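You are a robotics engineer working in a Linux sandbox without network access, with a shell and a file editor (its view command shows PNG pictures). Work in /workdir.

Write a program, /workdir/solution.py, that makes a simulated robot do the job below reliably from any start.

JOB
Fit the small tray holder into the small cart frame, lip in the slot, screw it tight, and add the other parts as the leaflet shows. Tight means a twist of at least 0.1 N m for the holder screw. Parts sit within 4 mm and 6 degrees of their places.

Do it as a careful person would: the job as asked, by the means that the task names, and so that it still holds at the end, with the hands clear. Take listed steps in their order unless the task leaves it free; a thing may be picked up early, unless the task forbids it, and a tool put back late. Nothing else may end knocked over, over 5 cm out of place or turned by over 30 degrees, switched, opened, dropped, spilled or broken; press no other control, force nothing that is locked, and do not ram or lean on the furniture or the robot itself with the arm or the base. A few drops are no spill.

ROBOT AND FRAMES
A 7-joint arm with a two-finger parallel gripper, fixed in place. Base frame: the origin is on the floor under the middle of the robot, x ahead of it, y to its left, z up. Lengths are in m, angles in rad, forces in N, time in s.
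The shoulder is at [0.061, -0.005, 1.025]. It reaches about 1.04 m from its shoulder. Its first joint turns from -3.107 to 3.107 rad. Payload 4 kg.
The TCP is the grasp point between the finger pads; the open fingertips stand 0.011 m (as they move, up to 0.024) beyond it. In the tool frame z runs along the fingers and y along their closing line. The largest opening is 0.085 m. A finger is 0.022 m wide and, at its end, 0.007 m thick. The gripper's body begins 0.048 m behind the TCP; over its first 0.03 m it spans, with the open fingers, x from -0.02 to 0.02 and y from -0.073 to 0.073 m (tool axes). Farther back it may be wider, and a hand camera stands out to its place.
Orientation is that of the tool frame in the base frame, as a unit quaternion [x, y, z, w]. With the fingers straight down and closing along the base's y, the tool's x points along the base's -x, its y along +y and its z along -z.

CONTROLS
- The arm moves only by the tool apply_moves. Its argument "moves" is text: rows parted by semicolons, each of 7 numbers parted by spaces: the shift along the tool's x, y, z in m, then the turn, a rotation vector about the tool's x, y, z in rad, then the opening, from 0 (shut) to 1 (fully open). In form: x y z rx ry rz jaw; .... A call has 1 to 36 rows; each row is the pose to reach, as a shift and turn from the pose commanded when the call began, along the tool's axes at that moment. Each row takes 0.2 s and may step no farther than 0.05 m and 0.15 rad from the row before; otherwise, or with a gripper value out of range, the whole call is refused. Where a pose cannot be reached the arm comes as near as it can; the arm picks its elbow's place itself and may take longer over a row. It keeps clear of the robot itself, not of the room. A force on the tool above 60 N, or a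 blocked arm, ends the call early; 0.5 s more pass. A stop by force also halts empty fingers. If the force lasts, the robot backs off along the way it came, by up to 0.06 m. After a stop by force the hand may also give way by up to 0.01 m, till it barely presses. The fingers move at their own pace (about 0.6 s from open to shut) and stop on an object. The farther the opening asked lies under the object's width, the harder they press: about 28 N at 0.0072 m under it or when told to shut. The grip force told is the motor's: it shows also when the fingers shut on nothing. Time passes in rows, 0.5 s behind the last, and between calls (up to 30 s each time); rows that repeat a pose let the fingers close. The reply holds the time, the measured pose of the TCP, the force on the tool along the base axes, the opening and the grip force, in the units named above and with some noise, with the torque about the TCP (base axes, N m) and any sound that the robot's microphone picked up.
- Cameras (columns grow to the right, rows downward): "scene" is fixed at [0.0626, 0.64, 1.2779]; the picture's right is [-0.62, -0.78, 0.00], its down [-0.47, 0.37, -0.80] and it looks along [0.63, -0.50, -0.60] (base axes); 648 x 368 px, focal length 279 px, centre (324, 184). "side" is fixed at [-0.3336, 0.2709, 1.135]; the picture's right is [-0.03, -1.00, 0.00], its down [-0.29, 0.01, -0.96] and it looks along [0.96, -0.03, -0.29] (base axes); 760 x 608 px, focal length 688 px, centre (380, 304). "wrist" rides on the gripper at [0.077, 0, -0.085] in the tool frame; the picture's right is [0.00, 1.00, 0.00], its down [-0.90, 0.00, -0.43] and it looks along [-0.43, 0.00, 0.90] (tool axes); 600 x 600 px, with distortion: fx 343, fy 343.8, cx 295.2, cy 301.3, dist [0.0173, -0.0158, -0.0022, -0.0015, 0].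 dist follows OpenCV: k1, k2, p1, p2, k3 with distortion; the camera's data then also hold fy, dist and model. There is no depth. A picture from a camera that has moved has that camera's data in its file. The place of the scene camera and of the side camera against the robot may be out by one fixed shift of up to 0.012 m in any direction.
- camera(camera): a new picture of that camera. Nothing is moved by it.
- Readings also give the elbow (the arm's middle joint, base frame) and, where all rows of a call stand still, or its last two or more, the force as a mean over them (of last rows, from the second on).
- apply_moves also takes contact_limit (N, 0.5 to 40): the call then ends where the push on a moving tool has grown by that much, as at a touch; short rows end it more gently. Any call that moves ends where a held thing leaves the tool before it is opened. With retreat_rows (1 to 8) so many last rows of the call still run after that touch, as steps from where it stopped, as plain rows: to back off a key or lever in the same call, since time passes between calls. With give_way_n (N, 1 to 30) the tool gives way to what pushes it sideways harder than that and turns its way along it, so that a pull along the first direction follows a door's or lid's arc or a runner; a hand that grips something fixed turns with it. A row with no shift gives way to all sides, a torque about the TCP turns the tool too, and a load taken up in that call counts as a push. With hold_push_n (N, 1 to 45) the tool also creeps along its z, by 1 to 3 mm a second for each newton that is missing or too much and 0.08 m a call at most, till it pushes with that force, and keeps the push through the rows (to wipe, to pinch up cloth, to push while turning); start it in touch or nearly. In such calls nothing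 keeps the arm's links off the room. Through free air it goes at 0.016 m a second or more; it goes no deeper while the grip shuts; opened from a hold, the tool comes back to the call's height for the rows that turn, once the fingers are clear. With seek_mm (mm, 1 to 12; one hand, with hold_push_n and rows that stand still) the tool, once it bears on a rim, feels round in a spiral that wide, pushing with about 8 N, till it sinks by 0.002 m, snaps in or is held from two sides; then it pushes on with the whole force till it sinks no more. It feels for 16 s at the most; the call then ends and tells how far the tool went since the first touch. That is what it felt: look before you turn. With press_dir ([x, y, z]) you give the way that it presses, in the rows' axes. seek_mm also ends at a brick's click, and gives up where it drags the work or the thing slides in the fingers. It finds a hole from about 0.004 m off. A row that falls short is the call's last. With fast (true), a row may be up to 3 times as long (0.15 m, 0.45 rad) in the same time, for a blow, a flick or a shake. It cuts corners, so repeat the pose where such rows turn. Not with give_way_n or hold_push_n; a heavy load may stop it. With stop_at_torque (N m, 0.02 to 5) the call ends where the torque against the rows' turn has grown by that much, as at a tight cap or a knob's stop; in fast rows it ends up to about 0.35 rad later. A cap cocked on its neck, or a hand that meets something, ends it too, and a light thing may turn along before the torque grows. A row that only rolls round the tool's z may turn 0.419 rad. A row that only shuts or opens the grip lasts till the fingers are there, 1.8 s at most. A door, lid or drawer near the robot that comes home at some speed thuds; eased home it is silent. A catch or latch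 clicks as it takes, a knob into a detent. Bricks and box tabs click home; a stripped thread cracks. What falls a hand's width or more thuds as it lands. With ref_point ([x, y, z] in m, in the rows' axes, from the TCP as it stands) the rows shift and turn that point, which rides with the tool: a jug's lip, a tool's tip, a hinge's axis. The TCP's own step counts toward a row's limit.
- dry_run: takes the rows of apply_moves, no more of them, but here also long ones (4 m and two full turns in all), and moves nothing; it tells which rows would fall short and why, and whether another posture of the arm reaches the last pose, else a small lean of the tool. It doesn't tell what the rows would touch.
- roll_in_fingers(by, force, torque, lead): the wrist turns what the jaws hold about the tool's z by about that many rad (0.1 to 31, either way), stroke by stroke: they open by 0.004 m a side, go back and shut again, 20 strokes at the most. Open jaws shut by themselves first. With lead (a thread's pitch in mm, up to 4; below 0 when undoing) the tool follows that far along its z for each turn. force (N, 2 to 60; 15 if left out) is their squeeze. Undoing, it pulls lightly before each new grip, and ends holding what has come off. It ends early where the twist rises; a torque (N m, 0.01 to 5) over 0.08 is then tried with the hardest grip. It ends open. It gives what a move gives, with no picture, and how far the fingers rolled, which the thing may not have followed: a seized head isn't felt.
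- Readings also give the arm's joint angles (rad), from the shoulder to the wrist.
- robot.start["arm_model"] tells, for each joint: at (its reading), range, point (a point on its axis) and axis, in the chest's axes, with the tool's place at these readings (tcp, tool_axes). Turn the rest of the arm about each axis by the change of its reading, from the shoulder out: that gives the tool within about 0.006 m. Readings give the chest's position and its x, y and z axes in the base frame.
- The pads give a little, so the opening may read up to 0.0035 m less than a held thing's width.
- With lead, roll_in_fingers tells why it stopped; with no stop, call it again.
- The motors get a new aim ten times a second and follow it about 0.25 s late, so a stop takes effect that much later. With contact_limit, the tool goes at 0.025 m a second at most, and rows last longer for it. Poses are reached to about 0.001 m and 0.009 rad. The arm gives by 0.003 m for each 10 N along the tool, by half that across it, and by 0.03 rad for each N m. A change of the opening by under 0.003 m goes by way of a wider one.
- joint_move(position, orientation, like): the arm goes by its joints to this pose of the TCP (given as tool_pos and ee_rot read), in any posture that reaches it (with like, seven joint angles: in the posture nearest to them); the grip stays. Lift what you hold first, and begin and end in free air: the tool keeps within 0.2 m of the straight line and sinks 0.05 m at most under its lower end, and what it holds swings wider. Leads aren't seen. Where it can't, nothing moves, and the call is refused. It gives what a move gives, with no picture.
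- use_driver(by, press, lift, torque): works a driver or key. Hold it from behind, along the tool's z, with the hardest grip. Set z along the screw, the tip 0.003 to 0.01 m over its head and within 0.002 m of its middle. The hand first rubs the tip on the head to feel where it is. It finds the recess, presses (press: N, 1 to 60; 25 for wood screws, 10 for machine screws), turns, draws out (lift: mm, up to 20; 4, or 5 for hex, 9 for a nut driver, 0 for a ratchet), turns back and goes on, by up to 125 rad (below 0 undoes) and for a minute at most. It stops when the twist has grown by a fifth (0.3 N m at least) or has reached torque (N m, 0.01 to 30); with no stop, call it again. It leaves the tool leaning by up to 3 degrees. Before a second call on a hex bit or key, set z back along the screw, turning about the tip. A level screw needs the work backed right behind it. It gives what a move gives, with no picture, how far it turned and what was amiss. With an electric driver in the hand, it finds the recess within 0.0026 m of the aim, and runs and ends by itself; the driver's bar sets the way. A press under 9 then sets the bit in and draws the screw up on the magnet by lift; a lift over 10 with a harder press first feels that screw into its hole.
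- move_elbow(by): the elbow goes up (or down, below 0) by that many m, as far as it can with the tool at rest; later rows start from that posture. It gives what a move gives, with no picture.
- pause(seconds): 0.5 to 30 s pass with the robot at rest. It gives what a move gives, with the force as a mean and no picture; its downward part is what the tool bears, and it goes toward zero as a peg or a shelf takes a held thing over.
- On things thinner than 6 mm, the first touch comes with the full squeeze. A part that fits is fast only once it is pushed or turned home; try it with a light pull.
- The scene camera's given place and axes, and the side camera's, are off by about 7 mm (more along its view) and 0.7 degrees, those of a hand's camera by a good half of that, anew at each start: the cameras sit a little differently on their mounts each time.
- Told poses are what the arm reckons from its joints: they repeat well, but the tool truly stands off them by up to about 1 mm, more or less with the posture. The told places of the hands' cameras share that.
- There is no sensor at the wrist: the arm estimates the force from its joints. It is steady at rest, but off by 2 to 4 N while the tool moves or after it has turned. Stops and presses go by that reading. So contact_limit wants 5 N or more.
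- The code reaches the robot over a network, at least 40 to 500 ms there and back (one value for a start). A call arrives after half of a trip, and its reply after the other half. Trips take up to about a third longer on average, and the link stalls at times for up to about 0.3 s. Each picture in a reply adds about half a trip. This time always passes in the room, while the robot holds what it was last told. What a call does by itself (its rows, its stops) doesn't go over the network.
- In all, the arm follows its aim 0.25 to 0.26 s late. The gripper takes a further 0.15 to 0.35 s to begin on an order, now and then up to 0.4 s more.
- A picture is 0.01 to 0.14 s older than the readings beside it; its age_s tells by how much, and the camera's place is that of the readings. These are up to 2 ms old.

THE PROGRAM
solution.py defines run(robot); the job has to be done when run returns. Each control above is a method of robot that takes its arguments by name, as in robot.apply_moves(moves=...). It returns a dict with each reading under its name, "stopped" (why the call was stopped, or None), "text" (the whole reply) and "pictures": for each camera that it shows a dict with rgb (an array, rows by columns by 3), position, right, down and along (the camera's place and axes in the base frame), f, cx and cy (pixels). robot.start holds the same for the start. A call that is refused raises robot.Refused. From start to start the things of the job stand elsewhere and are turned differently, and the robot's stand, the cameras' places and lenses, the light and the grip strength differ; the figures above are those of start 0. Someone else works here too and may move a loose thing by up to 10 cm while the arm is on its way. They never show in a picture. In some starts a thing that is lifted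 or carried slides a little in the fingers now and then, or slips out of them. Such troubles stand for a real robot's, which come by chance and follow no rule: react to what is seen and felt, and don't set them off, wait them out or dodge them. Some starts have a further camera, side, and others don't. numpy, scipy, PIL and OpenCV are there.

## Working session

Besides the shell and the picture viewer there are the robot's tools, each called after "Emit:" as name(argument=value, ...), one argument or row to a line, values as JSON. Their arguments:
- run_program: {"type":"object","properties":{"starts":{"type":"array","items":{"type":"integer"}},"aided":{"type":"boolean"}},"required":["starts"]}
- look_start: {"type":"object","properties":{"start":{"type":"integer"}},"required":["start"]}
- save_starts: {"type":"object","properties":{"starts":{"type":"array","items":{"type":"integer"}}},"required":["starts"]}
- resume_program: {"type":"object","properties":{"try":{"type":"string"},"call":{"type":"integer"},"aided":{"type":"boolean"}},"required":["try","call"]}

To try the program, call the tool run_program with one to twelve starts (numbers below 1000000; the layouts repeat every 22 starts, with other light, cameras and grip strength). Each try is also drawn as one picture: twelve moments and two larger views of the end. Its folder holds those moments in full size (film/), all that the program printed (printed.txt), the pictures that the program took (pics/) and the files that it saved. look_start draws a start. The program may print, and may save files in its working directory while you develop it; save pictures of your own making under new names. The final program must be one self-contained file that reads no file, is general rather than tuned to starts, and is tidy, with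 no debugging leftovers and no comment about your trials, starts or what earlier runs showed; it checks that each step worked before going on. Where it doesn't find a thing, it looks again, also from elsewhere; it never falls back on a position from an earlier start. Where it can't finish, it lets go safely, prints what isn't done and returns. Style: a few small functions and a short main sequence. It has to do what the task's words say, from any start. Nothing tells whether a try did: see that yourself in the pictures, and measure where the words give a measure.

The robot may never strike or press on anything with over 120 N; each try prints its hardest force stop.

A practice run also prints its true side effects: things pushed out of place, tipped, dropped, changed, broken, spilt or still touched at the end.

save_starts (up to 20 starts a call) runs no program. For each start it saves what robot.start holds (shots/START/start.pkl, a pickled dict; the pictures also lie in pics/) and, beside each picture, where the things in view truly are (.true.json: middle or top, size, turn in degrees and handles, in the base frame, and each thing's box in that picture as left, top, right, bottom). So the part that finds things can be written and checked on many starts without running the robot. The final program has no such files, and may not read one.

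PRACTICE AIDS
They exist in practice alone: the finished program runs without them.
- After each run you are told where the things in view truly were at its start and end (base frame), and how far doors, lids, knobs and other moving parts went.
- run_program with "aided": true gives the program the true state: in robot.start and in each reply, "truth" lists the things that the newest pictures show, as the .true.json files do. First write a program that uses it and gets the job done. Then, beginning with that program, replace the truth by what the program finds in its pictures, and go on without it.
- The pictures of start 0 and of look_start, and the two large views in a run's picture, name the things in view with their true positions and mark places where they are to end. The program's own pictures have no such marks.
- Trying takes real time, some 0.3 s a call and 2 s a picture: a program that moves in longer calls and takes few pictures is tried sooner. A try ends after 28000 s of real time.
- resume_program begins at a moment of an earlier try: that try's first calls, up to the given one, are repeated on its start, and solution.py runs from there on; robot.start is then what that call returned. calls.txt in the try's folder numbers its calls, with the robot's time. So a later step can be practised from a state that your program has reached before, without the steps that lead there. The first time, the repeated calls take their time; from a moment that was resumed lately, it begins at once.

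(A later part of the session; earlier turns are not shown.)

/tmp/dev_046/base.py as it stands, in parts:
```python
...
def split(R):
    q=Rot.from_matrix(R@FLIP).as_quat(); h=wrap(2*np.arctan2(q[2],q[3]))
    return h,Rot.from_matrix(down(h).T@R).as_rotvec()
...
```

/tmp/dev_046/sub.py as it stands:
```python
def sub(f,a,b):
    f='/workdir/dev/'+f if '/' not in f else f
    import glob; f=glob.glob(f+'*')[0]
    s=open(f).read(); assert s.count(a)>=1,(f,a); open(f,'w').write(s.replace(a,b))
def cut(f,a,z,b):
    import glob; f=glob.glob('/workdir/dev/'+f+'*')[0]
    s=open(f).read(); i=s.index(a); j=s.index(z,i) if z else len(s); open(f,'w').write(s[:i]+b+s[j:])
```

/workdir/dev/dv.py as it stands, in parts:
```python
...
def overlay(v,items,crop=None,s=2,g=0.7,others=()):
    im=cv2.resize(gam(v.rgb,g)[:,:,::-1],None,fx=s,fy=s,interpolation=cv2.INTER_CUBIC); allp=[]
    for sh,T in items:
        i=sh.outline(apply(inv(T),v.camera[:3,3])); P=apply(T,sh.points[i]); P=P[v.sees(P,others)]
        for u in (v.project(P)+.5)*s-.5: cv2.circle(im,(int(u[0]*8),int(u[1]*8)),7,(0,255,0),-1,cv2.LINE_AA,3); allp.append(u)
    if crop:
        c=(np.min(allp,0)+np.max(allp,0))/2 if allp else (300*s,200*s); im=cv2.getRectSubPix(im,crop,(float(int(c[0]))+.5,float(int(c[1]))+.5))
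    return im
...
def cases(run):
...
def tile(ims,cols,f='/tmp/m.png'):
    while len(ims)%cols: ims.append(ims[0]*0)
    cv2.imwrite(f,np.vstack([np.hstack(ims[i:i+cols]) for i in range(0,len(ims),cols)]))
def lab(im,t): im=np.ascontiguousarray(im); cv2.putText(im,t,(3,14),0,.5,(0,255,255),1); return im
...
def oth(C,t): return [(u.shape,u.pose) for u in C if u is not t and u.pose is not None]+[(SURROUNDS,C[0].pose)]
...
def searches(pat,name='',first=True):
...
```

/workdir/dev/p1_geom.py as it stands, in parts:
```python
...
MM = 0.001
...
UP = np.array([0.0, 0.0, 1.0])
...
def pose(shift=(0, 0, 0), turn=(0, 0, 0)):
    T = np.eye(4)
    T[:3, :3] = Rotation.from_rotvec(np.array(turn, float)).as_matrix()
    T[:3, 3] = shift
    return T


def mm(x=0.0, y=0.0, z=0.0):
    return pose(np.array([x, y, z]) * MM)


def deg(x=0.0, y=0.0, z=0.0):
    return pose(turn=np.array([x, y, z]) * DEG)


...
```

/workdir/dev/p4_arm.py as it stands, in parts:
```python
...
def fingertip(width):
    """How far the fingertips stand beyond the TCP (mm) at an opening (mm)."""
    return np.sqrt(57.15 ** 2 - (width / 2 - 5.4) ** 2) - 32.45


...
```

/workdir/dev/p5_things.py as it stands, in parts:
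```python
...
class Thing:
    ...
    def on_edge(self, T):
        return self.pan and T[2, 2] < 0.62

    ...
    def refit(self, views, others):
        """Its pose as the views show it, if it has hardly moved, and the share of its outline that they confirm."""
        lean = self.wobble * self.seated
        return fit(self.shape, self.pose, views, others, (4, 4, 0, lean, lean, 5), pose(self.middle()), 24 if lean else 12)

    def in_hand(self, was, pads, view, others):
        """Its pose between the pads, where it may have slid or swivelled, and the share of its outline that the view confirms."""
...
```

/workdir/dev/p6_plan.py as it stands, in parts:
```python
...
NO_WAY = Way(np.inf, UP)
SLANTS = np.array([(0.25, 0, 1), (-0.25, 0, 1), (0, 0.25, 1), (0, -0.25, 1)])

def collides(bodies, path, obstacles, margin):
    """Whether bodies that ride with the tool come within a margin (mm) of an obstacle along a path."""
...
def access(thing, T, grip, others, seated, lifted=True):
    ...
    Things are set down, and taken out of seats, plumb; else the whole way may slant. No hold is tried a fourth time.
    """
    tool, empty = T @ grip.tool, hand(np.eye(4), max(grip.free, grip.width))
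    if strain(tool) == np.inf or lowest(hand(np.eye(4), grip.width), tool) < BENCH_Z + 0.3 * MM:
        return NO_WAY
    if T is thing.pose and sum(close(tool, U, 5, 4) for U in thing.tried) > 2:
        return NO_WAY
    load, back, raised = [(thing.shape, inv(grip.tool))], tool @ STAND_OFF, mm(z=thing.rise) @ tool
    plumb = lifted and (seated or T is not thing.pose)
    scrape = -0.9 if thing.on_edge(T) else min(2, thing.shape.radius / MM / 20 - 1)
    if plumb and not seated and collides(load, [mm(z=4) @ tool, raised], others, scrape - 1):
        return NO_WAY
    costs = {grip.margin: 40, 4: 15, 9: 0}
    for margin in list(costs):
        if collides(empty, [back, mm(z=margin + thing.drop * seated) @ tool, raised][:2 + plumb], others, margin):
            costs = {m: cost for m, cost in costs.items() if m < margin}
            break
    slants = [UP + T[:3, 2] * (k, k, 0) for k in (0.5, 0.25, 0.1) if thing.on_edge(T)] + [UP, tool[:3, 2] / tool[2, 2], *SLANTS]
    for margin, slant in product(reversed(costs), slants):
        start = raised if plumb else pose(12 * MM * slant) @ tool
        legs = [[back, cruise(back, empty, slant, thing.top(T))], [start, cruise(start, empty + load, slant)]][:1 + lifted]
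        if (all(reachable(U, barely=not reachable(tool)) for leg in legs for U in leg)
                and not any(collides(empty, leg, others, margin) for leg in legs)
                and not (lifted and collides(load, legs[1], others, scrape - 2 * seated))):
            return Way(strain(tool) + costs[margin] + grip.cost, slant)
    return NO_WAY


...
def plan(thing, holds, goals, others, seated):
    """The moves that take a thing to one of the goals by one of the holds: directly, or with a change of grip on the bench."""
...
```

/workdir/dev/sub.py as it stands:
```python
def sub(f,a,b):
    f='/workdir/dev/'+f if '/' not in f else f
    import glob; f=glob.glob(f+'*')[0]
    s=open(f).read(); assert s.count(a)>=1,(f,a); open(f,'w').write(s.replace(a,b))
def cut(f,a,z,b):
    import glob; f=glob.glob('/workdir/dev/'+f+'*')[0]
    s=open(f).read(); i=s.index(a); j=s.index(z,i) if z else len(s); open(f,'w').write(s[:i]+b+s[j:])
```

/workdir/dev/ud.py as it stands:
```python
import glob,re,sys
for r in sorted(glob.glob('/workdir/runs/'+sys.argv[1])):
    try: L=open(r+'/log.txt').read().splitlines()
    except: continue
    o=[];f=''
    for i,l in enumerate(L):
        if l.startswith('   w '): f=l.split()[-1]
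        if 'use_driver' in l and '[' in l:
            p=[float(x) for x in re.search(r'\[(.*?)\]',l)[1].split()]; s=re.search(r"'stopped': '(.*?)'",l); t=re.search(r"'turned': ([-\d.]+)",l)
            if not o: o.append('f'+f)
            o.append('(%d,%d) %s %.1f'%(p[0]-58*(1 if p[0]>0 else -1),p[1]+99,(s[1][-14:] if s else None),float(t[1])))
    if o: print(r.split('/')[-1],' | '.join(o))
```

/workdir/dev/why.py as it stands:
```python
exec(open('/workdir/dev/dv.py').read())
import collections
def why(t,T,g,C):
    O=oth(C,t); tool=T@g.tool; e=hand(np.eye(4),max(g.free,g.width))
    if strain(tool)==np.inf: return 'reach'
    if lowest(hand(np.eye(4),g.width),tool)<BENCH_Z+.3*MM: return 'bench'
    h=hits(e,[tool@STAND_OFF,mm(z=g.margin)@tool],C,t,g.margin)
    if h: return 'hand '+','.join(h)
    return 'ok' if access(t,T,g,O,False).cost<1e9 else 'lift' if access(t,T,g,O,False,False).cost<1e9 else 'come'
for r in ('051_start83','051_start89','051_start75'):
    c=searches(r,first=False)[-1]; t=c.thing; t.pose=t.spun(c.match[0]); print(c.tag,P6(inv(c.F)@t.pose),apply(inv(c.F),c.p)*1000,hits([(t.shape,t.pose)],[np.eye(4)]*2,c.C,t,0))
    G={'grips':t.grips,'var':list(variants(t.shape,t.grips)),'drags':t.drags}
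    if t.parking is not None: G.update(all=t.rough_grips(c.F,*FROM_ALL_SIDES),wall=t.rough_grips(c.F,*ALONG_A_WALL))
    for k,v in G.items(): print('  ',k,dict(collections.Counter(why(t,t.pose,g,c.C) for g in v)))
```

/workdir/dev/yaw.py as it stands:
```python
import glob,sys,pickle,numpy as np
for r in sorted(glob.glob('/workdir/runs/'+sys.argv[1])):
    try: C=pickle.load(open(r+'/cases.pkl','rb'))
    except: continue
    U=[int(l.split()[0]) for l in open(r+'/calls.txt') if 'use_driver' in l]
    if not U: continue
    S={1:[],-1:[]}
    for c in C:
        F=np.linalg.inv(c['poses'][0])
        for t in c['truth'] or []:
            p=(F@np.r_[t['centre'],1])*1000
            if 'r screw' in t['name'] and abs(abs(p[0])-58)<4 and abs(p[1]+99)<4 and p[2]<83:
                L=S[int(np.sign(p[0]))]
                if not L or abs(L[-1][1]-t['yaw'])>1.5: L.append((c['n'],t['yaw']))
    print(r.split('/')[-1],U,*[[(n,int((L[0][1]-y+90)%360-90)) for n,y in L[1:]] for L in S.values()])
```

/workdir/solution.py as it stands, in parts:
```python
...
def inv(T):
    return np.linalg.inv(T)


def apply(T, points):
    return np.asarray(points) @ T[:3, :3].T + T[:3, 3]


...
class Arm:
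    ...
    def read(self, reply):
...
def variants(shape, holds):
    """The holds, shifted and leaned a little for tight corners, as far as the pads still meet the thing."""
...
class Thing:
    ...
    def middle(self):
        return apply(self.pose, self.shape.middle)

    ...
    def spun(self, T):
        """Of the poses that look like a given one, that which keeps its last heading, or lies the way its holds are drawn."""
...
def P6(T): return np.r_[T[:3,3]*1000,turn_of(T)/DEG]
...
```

Emit:
run_program(
  starts=[133,134,135,136,137,138,139,140,141,142,143,144],
  aided=true,
)

```text
start 133: the program ran to its end; ended at 2362 s after 882 calls; force stops 0; side effects: none; picture: runs/069_start133/film.png
truly, at the start (base frame, m): small tray holder middle [0.482, 0.229, 0.769], turned 92.0 degrees; grease cup middle [0.456, -0.266, 0.755], turned 25.0 degrees; foil insert middle [0.507, -0.518, 0.756], turned 20.0 degrees; small drip tray middle [0.725, -0.398, 0.763], turned -104.0 degrees; drain strainer middle [0.675, 0.372, 0.754], turned -57.0 degrees; holder screw middle [0.511, 0.08, 0.751], turned 129.0 degrees; holder screw middle [0.631, 0.014, 0.751], turned -120.0 degrees; hose clip middle [0.652, -0.021, 0.757], turned -89.0 degrees; cross screwdriver middle [0.51, 0.394, 0.755], turned 25.0 degrees
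truly, at the end (base frame, m): small tray holder middle [0.576, -0.055, 0.816], turned -90.0 degrees; grease cup middle [0.578, -0.055, 0.776], turned -90.0 degrees; foil insert middle [0.579, -0.055, 0.779], turned -90.0 degrees; small drip tray middle [0.579, -0.055, 0.83], turned -90.0 degrees; drain strainer middle [0.579, -0.056, 0.816], turned -94.0 degrees; holder screw middle [0.48, 0.002, 0.82], turned 166.0 degrees; holder screw middle [0.48, -0.114, 0.82], turned 175.0 degrees; hose clip middle [0.579, -0.162, 0.834], turned -91.0 degrees
END calls 882 ['@278 a screw does not get tight', '@475 the screwdriver sits askew in the fingers', '@644 the screwdriver does not go down into its place', '@646 the screwdriver cannot be put there as it is held']

start 134: the program ran to its end; ended at 1540 s after 541 calls; force stops 0; side effects: none; picture: runs/069_start134/film.png
truly, at the start (base frame, m): small tray holder middle [0.331, 0.285, 0.769], turned -41.0 degrees; grease cup middle [0.521, 0.148, 0.755], turned 139.0 degrees; foil insert middle [0.802, -0.247, 0.756], turned -121.0 degrees; small drip tray middle [0.779, -0.035, 0.763], turned -48.0 degrees; drain strainer middle [0.655, 0.148, 0.754], turned 74.0 degrees; holder screw middle [0.506, 0.255, 0.751], turned 135.0 degrees; holder screw middle [0.514, 0.289, 0.751], turned -80.0 degrees; hose clip middle [0.417, 0.392, 0.749], turned 66.0 degrees; cross screwdriver middle [0.222, 0.392, 0.755], turned 50.0 degrees
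truly, at the end (base frame, m): small tray holder middle [0.589, 0.156, 0.816], turned -45.0 degrees; grease cup middle [0.593, 0.157, 0.776], turned 135.0 degrees; foil insert middle [0.591, 0.158, 0.779], turned 135.0 degrees; small drip tray middle [0.592, 0.157, 0.83], turned -45.0 degrees; drain strainer middle [0.591, 0.158, 0.816], turned -20.0 degrees; holder screw middle [0.48, 0.128, 0.82], turned -173.0 degrees; holder screw middle [0.562, 0.046, 0.82], turned -60.0 degrees; hose clip middle [0.666, 0.082, 0.834], turned -45.0 degrees
END calls 541 ['@48 stopped in row 7: the held thing left the tool; the commande', '@49 the strainer left the fingers', '@107 the strainer does not sit as it should']

start 135: the program ran to its end; ended at 1325 s after 442 calls; force stops 0; side effects: none; picture: runs/069_start135/film.png
truly, at the start (base frame, m): small tray holder middle [0.48, -0.155, 0.769], turned -130.0 degrees; grease cup middle [0.086, -0.446, 0.755], turned 150.0 degrees; foil insert middle [-0.016, -0.617, 0.756], turned 131.0 degrees; small drip tray middle [0.224, -0.612, 0.763], turned 139.0 degrees; drain strainer middle [0.224, -0.287, 0.754], turned 119.0 degrees; holder screw middle [0.418, -0.379, 0.751], turned 159.0 degrees; holder screw middle [0.804, -0.347, 0.751], turned 142.0 degrees; hose clip middle [0.326, -0.354, 0.757], turned 76.0 degrees; cross screwdriver middle [0.67, -0.114, 0.755], turned -29.0 degrees
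truly, at the end (base frame, m): small tray holder middle [0.333, -0.412, 0.816], turned -135.0 degrees; grease cup middle [0.335, -0.415, 0.776], turned 45.0 degrees; foil insert middle [0.335, -0.415, 0.779], turned 46.0 degrees; small drip tray middle [0.337, -0.414, 0.83], turned -135.0 degrees; drain strainer middle [0.338, -0.414, 0.816], turned 122.0 degrees; holder screw middle [0.223, -0.385, 0.82], turned 29.0 degrees; holder screw middle [0.305, -0.303, 0.82], turned 69.0 degrees; hose clip middle [0.259, -0.489, 0.834], turned 45.0 degrees; grease catcher leaflet middle [0.561, -0.602, 0.873], turned -128.0 degrees
END calls 442 ['@80 the tray holder is not where it was']

start 136: the program ran to its end; ended at 1409 s after 431 calls; force stops 0; side effects: none; picture: runs/069_start136/film.png
truly, at the start (base frame, m): small tray holder middle [0.573, 0.07, 0.769], turned -89.0 degrees; grease cup middle [0.461, -0.251, 0.755], turned -79.0 degrees; foil insert middle [0.519, -0.562, 0.756], turned -109.0 degrees; small drip tray middle [0.699, -0.527, 0.763], turned -87.0 degrees; drain strainer middle [0.478, -0.063, 0.754], turned -55.0 degrees; holder screw middle [0.794, -0.074, 0.751], turned 134.0 degrees; holder screw middle [0.707, 0.203, 0.751], turned 43.0 degrees; hose clip middle [0.577, -0.222, 0.757], turned -122.0 degrees
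truly, at the end (base frame, m): small tray holder middle [0.627, -0.205, 0.816], turned -90.0 degrees; grease cup middle [0.63, -0.205, 0.776], turned -90.0 degrees; foil insert middle [0.63, -0.205, 0.779], turned -90.0 degrees; small drip tray middle [0.63, -0.205, 0.83], turned -90.0 degrees; drain strainer middle [0.63, -0.205, 0.816], turned -56.0 degrees; holder screw middle [0.53, -0.148, 0.82], turned 168.0 degrees; holder screw middle [0.53, -0.264, 0.82], turned -56.0 degrees; hose clip middle [0.629, -0.312, 0.834], turned -91.0 degrees
END calls 431 []

start 137: the program ran to its end; ended at 1250 s after 446 calls; force stops 0; side effects: none; picture: runs/069_start137/film.png
truly, at the start (base frame, m): small tray holder middle [0.482, 0.101, 0.769], turned -166.0 degrees; grease cup middle [0.396, -0.292, 0.755], turned 109.0 degrees; foil insert middle [0.439, -0.527, 0.756], turned -156.0 degrees; small drip tray middle [0.638, -0.425, 0.763], turned -134.0 degrees; drain strainer middle [0.744, -0.053, 0.754], turned 73.0 degrees; holder screw middle [0.575, -0.224, 0.751], turned 175.0 degrees; holder screw middle [0.607, -0.111, 0.751], turned 22.0 degrees
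truly, at the end (base frame, m): small tray holder middle [0.577, -0.156, 0.816], turned -90.0 degrees; grease cup middle [0.58, -0.158, 0.776], turned 90.0 degrees; foil insert middle [0.58, -0.158, 0.779], turned 90.0 degrees; small drip tray middle [0.58, -0.157, 0.83], turned -90.0 degrees; drain strainer middle [0.58, -0.157, 0.816], turned 70.0 degrees; holder screw middle [0.48, -0.214, 0.82], turned -133.0 degrees; holder screw middle [0.48, -0.098, 0.82], turned 44.0 degrees; hose clip middle [0.579, -0.262, 0.834], turned -91.0 degrees
END calls 446 []

start 138: the program ran to its end; ended at 1325 s after 412 calls; force stops 0; side effects: none; picture: runs/069_start138/film.png
truly, at the start (base frame, m): small tray holder middle [0.446, 0.131, 0.769], turned -93.0 degrees; grease cup middle [0.512, -0.182, 0.755], turned 147.0 degrees; foil insert middle [0.394, -0.623, 0.756], turned -63.0 degrees; small drip tray middle [0.58, -0.512, 0.763], turned 9.0 degrees; drain strainer middle [0.719, 0.171, 0.754], turned -150.0 degrees; holder screw middle [0.721, 0.243, 0.751], turned -109.0 degrees; hose clip middle [0.678, -0.012, 0.757], turned 158.0 degrees; cross screwdriver middle [0.487, 0.283, 0.755], turned 7.0 degrees
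truly, at the end (base frame, m): small tray holder middle [0.527, -0.156, 0.816], turned -90.0 degrees; grease cup middle [0.53, -0.157, 0.776], turned 90.0 degrees; foil insert middle [0.528, -0.158, 0.779], turned -90.0 degrees; small drip tray middle [0.531, -0.155, 0.83], turned -90.0 degrees; drain strainer middle [0.531, -0.155, 0.816], turned 179.0 degrees; holder screw middle [0.43, -0.098, 0.82], turned -43.0 degrees; holder screw middle [0.43, -0.214, 0.82], turned 151.0 degrees; hose clip middle [0.529, -0.262, 0.834], turned 89.0 degrees
END calls 412 []

start 139: the program ran to its end; ended at 1453 s after 473 calls; force stops 0; side effects: none; picture: runs/069_start139/film.png
truly, at the start (base frame, m): small tray holder middle [0.337, -0.144, 0.769], turned -87.0 degrees; grease cup middle [0.303, -0.65, 0.755], turned 65.0 degrees; foil insert middle [0.304, -0.828, 0.756], turned 102.0 degrees; small drip tray middle [0.532, -0.684, 0.763], turned 55.0 degrees; drain strainer middle [0.393, -0.465, 0.754], turned 7.0 degrees; holder screw middle [0.513, -0.405, 0.751], turned 123.0 degrees; holder screw middle [0.604, 0.032, 0.751], turned -74.0 degrees; hose clip middle [0.358, -0.361, 0.757], turned -158.0 degrees
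truly, at the end (base frame, m): small tray holder middle [0.426, -0.406, 0.816], turned -90.0 degrees; grease cup middle [0.429, -0.406, 0.776], turned 90.0 degrees; foil insert middle [0.429, -0.405, 0.779], turned 90.0 degrees; small drip tray middle [0.43, -0.405, 0.83], turned -90.0 degrees; drain strainer middle [0.43, -0.405, 0.816], turned 94.0 degrees; holder screw middle [0.33, -0.464, 0.82], turned 24.0 degrees; holder screw middle [0.33, -0.348, 0.82], turned -115.0 degrees; hose clip middle [0.429, -0.512, 0.834], turned -90.0 degrees
END calls 473 []

start 140: the program ran to its end; ended at 1478 s after 536 calls; force stops 0; side effects: none; picture: runs/069_start140/film.png
truly, at the start (base frame, m): small tray holder middle [0.126, 0.472, 0.769], turned 70.0 degrees; grease cup middle [0.339, 0.337, 0.755], turned 150.0 degrees; foil insert middle [0.447, 0.098, 0.756], turned -152.0 degrees; small drip tray middle [0.627, 0.177, 0.763], turned 117.0 degrees; drain strainer middle [0.207, 0.787, 0.754], turned -117.0 degrees; holder screw middle [0.395, 0.423, 0.751], turned 65.0 degrees; holder screw middle [0.351, 0.447, 0.751], turned 25.0 degrees; hose clip middle [0.318, 0.666, 0.749], turned 73.0 degrees
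truly, at the end (base frame, m): small tray holder middle [0.375, 0.369, 0.816], turned -45.0 degrees; grease cup middle [0.378, 0.369, 0.776], turned -45.0 degrees; foil insert middle [0.378, 0.371, 0.779], turned -45.0 degrees; small drip tray middle [0.378, 0.372, 0.83], turned -45.0 degrees; drain strainer middle [0.377, 0.372, 0.816], turned -145.0 degrees; holder screw middle [0.268, 0.34, 0.82], turned 27.0 degrees; holder screw middle [0.35, 0.258, 0.82], turned -61.0 degrees; hose clip middle [0.454, 0.294, 0.834], turned -45.0 degrees; grease catcher leaflet middle [0.604, 0.586, 0.873], turned -51.0 degrees
END calls 536 ['@238 stopped in row 10: the held thing left the tool; the command', '@239 the screwdriver left the fingers']

start 141: the program ran to its end; ended at 1275 s after 385 calls; force stops 0; side effects: none; picture: runs/069_start141/film.png
truly, at the start (base frame, m): small tray holder middle [0.395, 0.023, 0.769], turned -90.0 degrees; grease cup middle [0.337, -0.465, 0.755], turned -168.0 degrees; foil insert middle [0.422, -0.684, 0.756], turned -38.0 degrees; small drip tray middle [0.557, -0.435, 0.763], turned -22.0 degrees; drain strainer middle [0.546, 0.238, 0.754], turned -71.0 degrees; holder screw middle [0.5, -0.29, 0.751], turned -144.0 degrees; hose clip middle [0.517, -0.228, 0.757], turned -58.0 degrees
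truly, at the end (base frame, m): small tray holder middle [0.477, -0.205, 0.816], turned -90.0 degrees; grease cup middle [0.479, -0.207, 0.776], turned 90.0 degrees; foil insert middle [0.479, -0.206, 0.779], turned -90.0 degrees; small drip tray middle [0.48, -0.206, 0.83], turned -90.0 degrees; drain strainer middle [0.48, -0.207, 0.816], turned -136.0 degrees; holder screw middle [0.38, -0.148, 0.82], turned -180.0 degrees; holder screw middle [0.38, -0.264, 0.82], turned -93.0 degrees; hose clip middle [0.479, -0.312, 0.834], turned 90.0 degrees; grease catcher leaflet middle [0.788, -0.278, 0.873], turned -91.0 degrees
END calls 385 ['@267 the screwdriver does not sit as it should', '@297 the foil insert is not where it was']

start 142: the program ran to its end; ended at 1378 s after 413 calls; force stops 0; side effects: none; picture: runs/069_start142/film.png
truly, at the start (base frame, m): small tray holder middle [0.406, 0.334, 0.769], turned -85.0 degrees; grease cup middle [0.37, -0.215, 0.755], turned 115.0 degrees; foil insert middle [0.32, -0.361, 0.756], turned -65.0 degrees; small drip tray middle [0.575, -0.264, 0.763], turned 178.0 degrees; holder screw middle [0.327, 0.092, 0.751], turned 14.0 degrees; holder screw middle [0.488, 0.088, 0.751], turned 43.0 degrees; hose clip middle [0.745, 0.313, 0.757], turned 63.0 degrees
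truly, at the end (base frame, m): small tray holder middle [0.477, 0.045, 0.816], turned -90.0 degrees; grease cup middle [0.48, 0.045, 0.776], turned -90.0 degrees; foil insert middle [0.481, 0.045, 0.779], turned 90.0 degrees; small drip tray middle [0.481, 0.046, 0.83], turned -90.0 degrees; drain strainer middle [0.481, 0.045, 0.816], turned 6.0 degrees; holder screw middle [0.38, 0.102, 0.82], turned 3.0 degrees; holder screw middle [0.38, -0.014, 0.82], turned -59.0 degrees; hose clip middle [0.479, -0.062, 0.834], turned 90.0 degrees; grease catcher leaflet middle [0.818, 0.044, 0.873], turned -90.0 degrees
END calls 413 ['@68 stopped in row 8: the held thing left the tool; the commande', '@69 the tray holder left the fingers', '@90 the held thing fell', '@91 the tray holder left the fingers']

start 143: the program ran to its end; ended at 1123 s after 376 calls; force stops 0; side effects: none; picture: runs/069_start143/film.png
truly, at the start (base frame, m): small tray holder middle [0.478, 0.202, 0.769], turned -72.0 degrees; grease cup middle [0.428, -0.336, 0.755], turned -102.0 degrees; foil insert middle [0.602, -0.455, 0.756], turned -52.0 degrees; small drip tray middle [0.64, -0.282, 0.763], turned 170.0 degrees; drain strainer middle [0.636, -0.12, 0.754], turned -115.0 degrees; holder screw middle [0.645, -0.07, 0.751], turned 107.0 degrees; holder screw middle [0.775, 0.294, 0.751], turned -115.0 degrees; hose clip middle [0.636, 0.257, 0.757], turned 27.0 degrees
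truly, at the end (base frame, m): small tray holder middle [0.577, -0.055, 0.816], turned -90.0 degrees; grease cup middle [0.58, -0.056, 0.776], turned -90.0 degrees; foil insert middle [0.58, -0.056, 0.779], turned -90.0 degrees; small drip tray middle [0.581, -0.055, 0.83], turned -90.0 degrees; drain strainer middle [0.581, -0.055, 0.816], turned -91.0 degrees; holder screw middle [0.48, 0.002, 0.82], turned 66.0 degrees; holder screw middle [0.48, -0.114, 0.82], turned 176.0 degrees; hose clip middle [0.579, -0.162, 0.834], turned -91.0 degrees
END calls 376 []

start 144: the program ran to its end; ended at 927 s after 266 calls; force stops 0; side effects: none; picture: runs/069_start144/film.png
truly, at the start (base frame, m): small tray holder middle [0.445, 0.185, 0.769], turned 87.0 degrees; grease cup middle [0.545, -0.139, 0.755], turned 151.0 degrees; foil insert middle [0.538, -0.561, 0.756], turned -97.0 degrees; small drip tray middle [0.458, -0.354, 0.763], turned -153.0 degrees; drain strainer middle [0.538, 0.046, 0.754], turned -108.0 degrees; holder screw middle [0.513, -0.046, 0.751], turned -127.0 degrees; holder screw middle [0.755, 0.229, 0.751], turned 50.0 degrees
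truly, at the end (base frame, m): small tray holder middle [0.516, -0.082, 0.826], turned -55.0 degrees; grease cup middle [0.676, -0.319, 0.755], turned 61.0 degrees; foil insert middle [0.538, -0.561, 0.756], turned -97.0 degrees; small drip tray middle [0.42, -0.393, 0.763], turned 147.0 degrees; drain strainer middle [0.629, 0.1, 0.761], turned 162.0 degrees; holder screw middle [0.755, 0.229, 0.751], turned 50.0 degrees; hose clip middle [0.629, 0.15, 0.762], turned -59.0 degrees; grease catcher leaflet middle [0.862, -0.09, 0.873], turned -87.0 degrees
END calls 266 ['@93 stopped in row 25: the held thing left the tool; the command', '@94 the tray holder left the fingers', '@103 the hand cannot get at the tray holder', '@142 the hand cannot get at the tray holder', '@157 the held thing fell', '@158 the strainer left the fingers', '@193 the hand cannot get at the tray holder', '@225 the hand cannot get at the tray holder', '@233 the hand cannot get at the tray holder', '@241 the hand cannot get at the tray holder', '@249 the hand cannot get at the tray holder', '@257 the hand cannot get at the tray holder', '@265 the hand cannot get at the tray holder']
```

```bash
cd /workdir; cp solution.py /tmp/sol_069.py; mkdir -p bak069; cp dev/p*.py bak069/; python dev/yaw.py '069*' | cut -c1-150; python dev/ud.py '069_start133' | cut -c1-900; cat > /tmp/a.py <<'E'
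exec(open('/workdir/dev/why.py').read().split('for r in')[0])
c=searches('069_start144','holder')[0]; t=c.thing; t.pose=t.spun(c.match[0]); print(c.tag,P6(inv(c.F)@t.pose),c.match[1:],apply(inv(c.F),c.p)*1000,apply(inv(c.F),t.middle())*1000,c.tr['tilt'])
G={'grips':t.grips,'var':list(variants(t.shape,t.grips)),'drags':t.drags}
for k,v in G.items(): print('  ',k,dict(collections.Counter(why(t,t.pose,g,c.C) for g in v)))
tile([overlay(v,[(t.shape,t.pose)],(420,420),1.2,others=c.others) for v in c.views()],3)
E
python /tmp/a.py
```

```text
069_start133 [258, 264, 271, 277, 468, 722] [(473, 34)] [(726, 39)]
069_start134 [324, 331] [(327, 42)] [(334, 44)]
069_start135 [259, 268] [(264, 43)] [(272, 40)]
069_start136 [230, 237] [(233, 119)] [(240, 39)]
069_start137 [264, 272] [(268, 40)] [(276, 37)]
069_start138 [238, 246] [(242, 37)] [(250, 40)]
069_start139 [271, 279] [(275, 38)] [(283, 41)]
069_start140 [303, 312] [(308, 39)] [(316, 41)]
069_start141 [223, 231] [(227, 158)] [(235, 37)]
069_start142 [239, 246, 255] [(241, 24), (250, 41)] [(259, 44)]
069_start143 [219, 226] [(222, 35)] [(229, 41)]
069_start133 f40.4 | (-2,-8) d off the head 0.6 | (-16,-2) eft its recess 4.6 | (-5,-6) d off the head 1.7 | (-4,-12) d off the head 0.0 | (-2,-1) wist has grown 0.8 | (0,0) wist has grown 0.3
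69_144@103 [-38.57  -8.59  61.03  10.19  23.62  32.12] (np.float64(0.8660933660933661), 0.3) [-24.69 -14.72  86.  ] [-24.71 -13.01  85.96] 25
   grips {'lift': 14}
   var {'lift': 81, 'come': 3}
   drags {'lift': 20, 'hand frame': 16}
```

View /tmp/m.png

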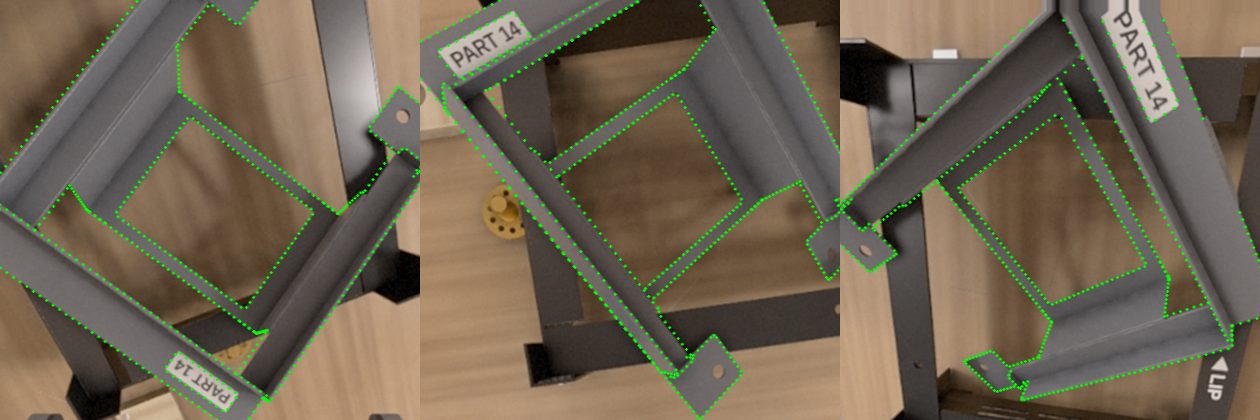

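```bash
cd /workdir; cat > /tmp/a.py <<'E'
exec(open('/workdir/dev/why.py').read().split('for r in')[0])
c=searches('069_start144','holder')[0]; t=c.thing; t.pose=t.spun(c.match[0]); U=inv(c.F)@t.pose
for p in ((85,-111,38),(46,-111,38),(85,104,38),(-85,104,38),(-85,-111,38),(65,48,0),(65,-48,0),(-65,48,0),(-65,-48,0)): print(p,apply(U,np.array(p)*MM)*1000)
for m in (2,0,-.9):
  print(m,[(k,a) for k in (0,.25,.5,1) for a in range(0,360 if k else 1,45) for s in [c.F[:3,:3]@(UP+k*deg(z=a)[:3,0])] if not collides([(t.shape,np.eye(4))],[pose(s*.012)@t.pose,pose(s*.1)@t.pose],c.others,m)])
E
python /tmp/a.py; sed -n '/== tighten/,/== put the screwd/p' runs/069_start133/log.txt | grep -E "use_driver|FAULT|hold screwd|pick" | sed -E "s/\[.[01]\.[0-9]+.[^]]*\]//; s/  */ /g" | cut -c1-260 | head -64
```

```text
(85, -111, 38) [ 96.   -56.55  36.95]
(46, -111, 38) [ 66.05 -77.95  49.82]
(85, 104, 38) [ -6.88 122.84  95.76]
(-85, 104, 38) [-137.46   29.56  151.86]
(-85, -111, 38) [ -34.58 -149.83   93.05]
(65, 48, 0) [-11.61  67.12  52.71]
(65, -48, 0) [ 34.33 -12.98  26.45]
(-65, 48, 0) [-111.47   -4.21   95.61]
(-65, -48, 0) [-65.53 -84.31  69.35]
2 [(0.25, 135), (0.5, 135)]
0 [(0.25, 135), (0.25, 180), (0.5, 135), (0.5, 180), (1, 135), (1, 180)]
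-0.9 [(0.25, 135), (0.25, 180), (0.25, 225), (0.5, 135), (0.5, 180), (1, 135), (1, 180)]
 @188 pick screwdriver [-493.9 22.9 4.7] y-65 t86.7 roll/lean [-18. -0. 0.] w 33
 @200 hold screwdriver w33.2 [-0.3 0.7 -0.6 0.5 -0.6 0.6] TRUE d[0.1 0.1 3.5] t2
 @202 hold screwdriver w33.2 [ 0.7 0. 0.3 -0. -0.3 0.3] TRUE d[ 0.5 -0.2 3.2] t2
 @216 pick screwdriver [-442.9 32. 4.7] y-95 t86.7 roll/lean [-52. 0. 60.] w 33
 @235 hold screwdriver w33.2 [-1. -0. -1.1 0.1 -0.4 1.1] TRUE d[-1.7 2.6 0.4] t85
 @237 hold screwdriver w33.2 [-0.3 -0.9 0.6 -0.1 0.1 1.1] TRUE d[-1.2 3. -0.1] t87
 @244 pick screwdriver [106.4 1.2 0. ] y-54 t1.6 roll/lean [52. -1. -2.] w 33
 @254 hold screwdriver w31.9 [-2.1 -2.3 -0. -0.7 0.7 -0.3] TRUE d[1. 3.3 0.5] t86
 @256 hold screwdriver w31.9 [ 0.7 0.2 0.7 0.2 -0.3 -0.5] TRUE d[0.4 3.9 0.2] t87
 @258 use_driver [ 55.5 -107. 261.9] [0.0, -1.0, 0.5] 0.0319 {'stopped': 'the bit has slid off the head', 'turned': 0.593}
 @260 hold screwdriver w31.9 [ 0.4 2.6 -0.2 0.5 -0. 0.4] TRUE d[ 2.3 -2.4 -0.2] t82
 @262 hold screwdriver w31.9 [ 0.1 -2.4 0.3 -0.4 -0. -0.3] TRUE d[0.5 4.5 0. ] t87
 @264 use_driver [ 41.3 -101.3 259.6] [1.6, 1.4, -4.0] 0.0319 {'stopped': 'the bit has left its recess', 'turned': 4.555}
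 @266 hold screwdriver w31.9 [-2.3 -0.9 -0.1 -0.2 0.8 -0.3] TRUE d[ 1.3 4.1 -0.1] t80
 @268 hold screwdriver w31.9 [-2. 0.3 0.3 0. 0.6 0.2] TRUE d[1. 3.6 0.1] t86
 @271 use_driver [ 53. -105.8 262.1] [0.2, -2.7, 1.7] 0.0319 {'stopped': 'the bit has slid off the head', 'turned': 1.745}
 @273 hold screwdriver w31.9 [ 1.5 2.7 -0.1 0.6 -0.4 0.2] TRUE d[ 3.6 -2.4 -0.2] t81
 @275 hold screwdriver w31.9 [ 0. -1.9 0.7 -0.4 -0.2 0.1] TRUE d[ 0.6 3.7 -0.5] t87
 @277 use_driver [ 53.4 -111.4 262.4] [1.0, -0.4, -1.2] 0.0319 {'stopped': 'the bit has slid off the head', 'turned': 0.0}
 @278 FAULT a screw does not get tight 
 @279 hold screwdriver w31.9 [ 0.8 -1.7 -0.6 -0.7 0. -2.7] TRUE d[ 4.8 -0.2 -0.4] t80
 @283 hold screwdriver w31.9 [-1.1 1.4 0. 0.6 0.1 -0.8] TRUE d[-2. 4.1 -0.5] t89
 @285 hold screwdriver w31.9 [-1.8 -0.1 -0.1 0.1 0.6 -0.4] TRUE d[-0.9 3.6 -0.5] t88
 @326 hold screwdriver w31.9 [ 1.5 0.2 0.2 0.1 -0.5 0.5] TRUE d[-1.5 3.1 -1.1] t89
 @367 hold screwdriver w31.9 [ 0.6 0.9 -0.6 0.2 -0.2 1.1] TRUE d[-2.4 3.6 -0.9] t89
 @408 hold screwdriver w31.9 [-1. 0.2 -0.3 0.1 0.6 0.6] TRUE d[-1.8 3.2 0.1] t88
 @453 pick screwdriver [105.3 2.1 0.1] y-50 t2.5 roll/lean [56. -1. -2.] w 33
 @464 hold screwdriver w32.8 [ 6.3 5.9 0. 2.2 -1.9 2. ] TRUE d[ 0.1 3.9 -0.2] t88
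 @466 hold screwdriver w32.8 [ 0.9 -0.5 -0.2 -0.2 -0.2 0.5] TRUE d[1. 4. 0.] t87
 @468 use_driver [ 55.7 -100.6 269.6] 0.0323 {'stopped': 'the twist has grown', 'turned': 0.785}
 @473 hold screwdriver w32.3 [ 4.6 -4.1 0.2 -1.4 -1.8 1.3] TRUE d[ 1. 3.5 -0. ] t89
 @475 hold screwdriver w32.3 [ 1.6 0.2 1.4 0.1 -0.7 -0. ] TRUE d[ 0.3 3.7 -1.1] t87
 @475 FAULT the screwdriver sits askew in the fingers 
 @476 hold screwdriver w32.3 [ 0.1 0.1 -0.1 0. -0. 0. ] TRUE d[ 0.3 3.7 -1.1] t87
 @479 hold screwdriver w32.3 [-1.9 -0.8 -1. -0.3 0.5 -2. ] TRUE d[-0.8 3.5 -0.6] t89
 @482 hold screwdriver w32.3 [ 0.6 -0.5 0.4 -0.1 -0.2 -0.5] TRUE d[-1.5 3.8 -0.4] t89
 @523 hold screwdriver w31.9 [ 0.6 -0.5 -0.6 -0.1 -0.1 -1. ] TRUE d[-1.2 3.1 -0. ] t89
 @564 hold screwdriver w31.9 [-0.2 -1. 0.1 -0.4 0. -0.7] TRUE d[-1. 3.3 -0.2] t89
 @605 hold screwdriver w31.9 [-0.1 -0.6 0.3 -0.2 0. 0.3] TRUE d[-0.8 3.4 -0.7] t89
 @644 FAULT the screwdriver does not go down into its place 
 @645 hold screwdriver w31.9 [ 1.5 -0.3 0.2 -0.1 -0.4 -0.1] TRUE d[-0.8 3.7 -0.9] t89
 @646 FAULT the screwdriver cannot be put there as it is held 
 @657 pick screwdriver [128.7 72.6 135. ] y-73 t51.6 roll/lean [38. 11. 9.] w 33
 @668 hold screwdriver w33.6 [ 1.6 0.9 -0.7 0.1 -0.2 -0.2] TRUE d[-0.9 0.2 3.3] t23
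 @670 hold screwdriver w33.6 [-0.5 -0.8 -0. -0.2 0.1 -0.5] TRUE d[-1.3 -0.3 3.7] t23
 @687 pick screwdriver [ 372. -135.3 4.7] y124 t86.7 roll/lean [-113. 0. 32.] w 33
 @699 hold screwdriver w33.2 [-1. -0.5 -1.6 -0.4 -0.5 0. ] TRUE d[ 3.1 -0.2 0.7] t87
 @701 hold screwdriver w33.2 [ 0.8 -1.3 0.3 -0.3 -0.3 -0.1] TRUE d[ 2.9 -0.5 0.3] t86
 @708 pick screwdriver [112. -1.9 0.2] y-180 t3.2 roll/lean [-73. -2. 3.] w 33
 @718 hold screwdriver w31.9 [ 0.7 -0.6 0. 0. -0.2 -0.9] TRUE d[1. 4. 0.3] t87
 @720 hold screwdriver w31.9 [-1. -0.1 0.8 0.1 0.3 -0.2] TRUE d[ 0.5 3.6 -0.1] t87
 @722 use_driver [-58.7 -99.5 267.4] 0.0319 {'stopped': 'the twist has grown', 'turned': 0.314}
 @726 hold screwdriver w31.9 [ 1.5 1.2 -0.7 -0. -0.4 0.2] TRUE d[ 4.1 -0.2 0.4] t87
 @728 hold screwdriver w31.9 [ 0.2 0.2 0.8 0.1 -0.1 -0.2] TRUE d[ 4.3 0.1 -0.1] t86
```

```bash
cd /workdir; cat > /tmp/e.py <<'E'
exec(open('/workdir/dev/sub.py').read())
sub('p6','''SLANTS = np.array([(0.25, 0, 1), (-0.25, 0, 1), (0, 0.25, 1), (0, -0.25, 1)])''',
'''SLANTS = [UP + k * deg(z=a)[:3, 0] for k, step in ((0.25, 90), (0.55, 45)) for a in range(0, 360, step)]''')
sub('p6','''    plumb = lifted and (seated or T is not thing.pose)
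    scrape = -0.9 if thing.on_edge(T) else min(2, thing.shape.radius / MM / 20 - 1)
''','''    plumb, tumbled = lifted and (seated or T is not thing.pose), thing.pan and T[2, 2] < 0.99
    scrape = -0.9 * thing.on_edge(T) if tumbled else min(2, thing.shape.radius / MM / 20 - 1)
''')
sub('p6','''    slants = [UP + T[:3, 2] * (k, k, 0) for k in (0.5, 0.25, 0.1) if thing.on_edge(T)] + [UP, tool[:3, 2] / tool[2, 2], *SLANTS]
''','''    slants = [UP + T[:3, 2] * (k, k, 0) for k in (0.5, 0.25, 0.1) if thing.on_edge(T)]
    slants += [UP, tool[:3, 2] / tool[2, 2], *SLANTS[:None if tumbled else 4]]
''')
E
python /tmp/e.py; cat > /tmp/a.py <<'E'
exec(open('/workdir/dev/why.py').read().split('for r in')[0])
c=searches('069_start144','holder')[0]; t=c.thing; t.pose=t.spun(c.match[0])
print([(m.cost,m.slant_out) for m in plan(t,t.grips,[c.F@mm(z=47)],oth(c.C,t),True)])
L={c.n:c for c in cases('069_start133')}; ims=[]
for n in (247,254,256,285,466,720):
    c=L.get(n) or L[n+1]; v=c.view(); c.thing.pose=c.T; c.thing.seated=True
    T,s=c.thing.in_hand(c.T,c.at@mm(z=fingertip(c.width)-5),v,c.others) if c.kind=='hold' else c.thing.refit([v],c.others)
    print(c.n,c.kind,P6(inv(c.at)@c.T)[:3],P6(inv(c.at)@T)[:3],s,P6(c.mount))
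    ims.append(lab(overlay(v,[(c.shape,T)],(260,420),3,others=c.others),str(c.n)))
tile(ims,6)
E
python /tmp/a.py
```

```text
[(np.float64(29.55120449297022), array([0.  , 0.25, 1.  ]))]
247 confirm [ -0.54  -0.31 224.07] [ -2.93   1.99 224.09] 0.7723577235772358 [  2.03   1.86 -12.32  -0.31   0.27  -0.26]
254 hold [ -0.22  -0.   179.41] [  1.84  -2.28 179.44] 0.8972972972972973 [  2.03   1.86 -12.32  -0.31   0.27  -0.26]
256 hold [  1.84  -2.28 179.44] [  1.12  -2.1  178.81] 0.8465909090909091 [  2.03   1.86 -12.32  -0.31   0.27  -0.26]
285 hold [  3.6   -1.97 178.59] [  5.37  -1.94 178.67] 0.9269662921348315 [  2.03   1.86 -12.32  -0.31   0.27  -0.26]
466 hold [ -7.26   5.95 180.77] [ -8.18   5.46 181.01] 0.9230769230769231 [  2.03   1.86 -12.32  -0.31   0.27  -0.26]
720 hold [ -0.52  -0.57 179.52] [  0.45  -0.67 178.73] 0.9021739130434783 [  2.03   1.86 -12.32  -0.31   0.27  -0.26]
```

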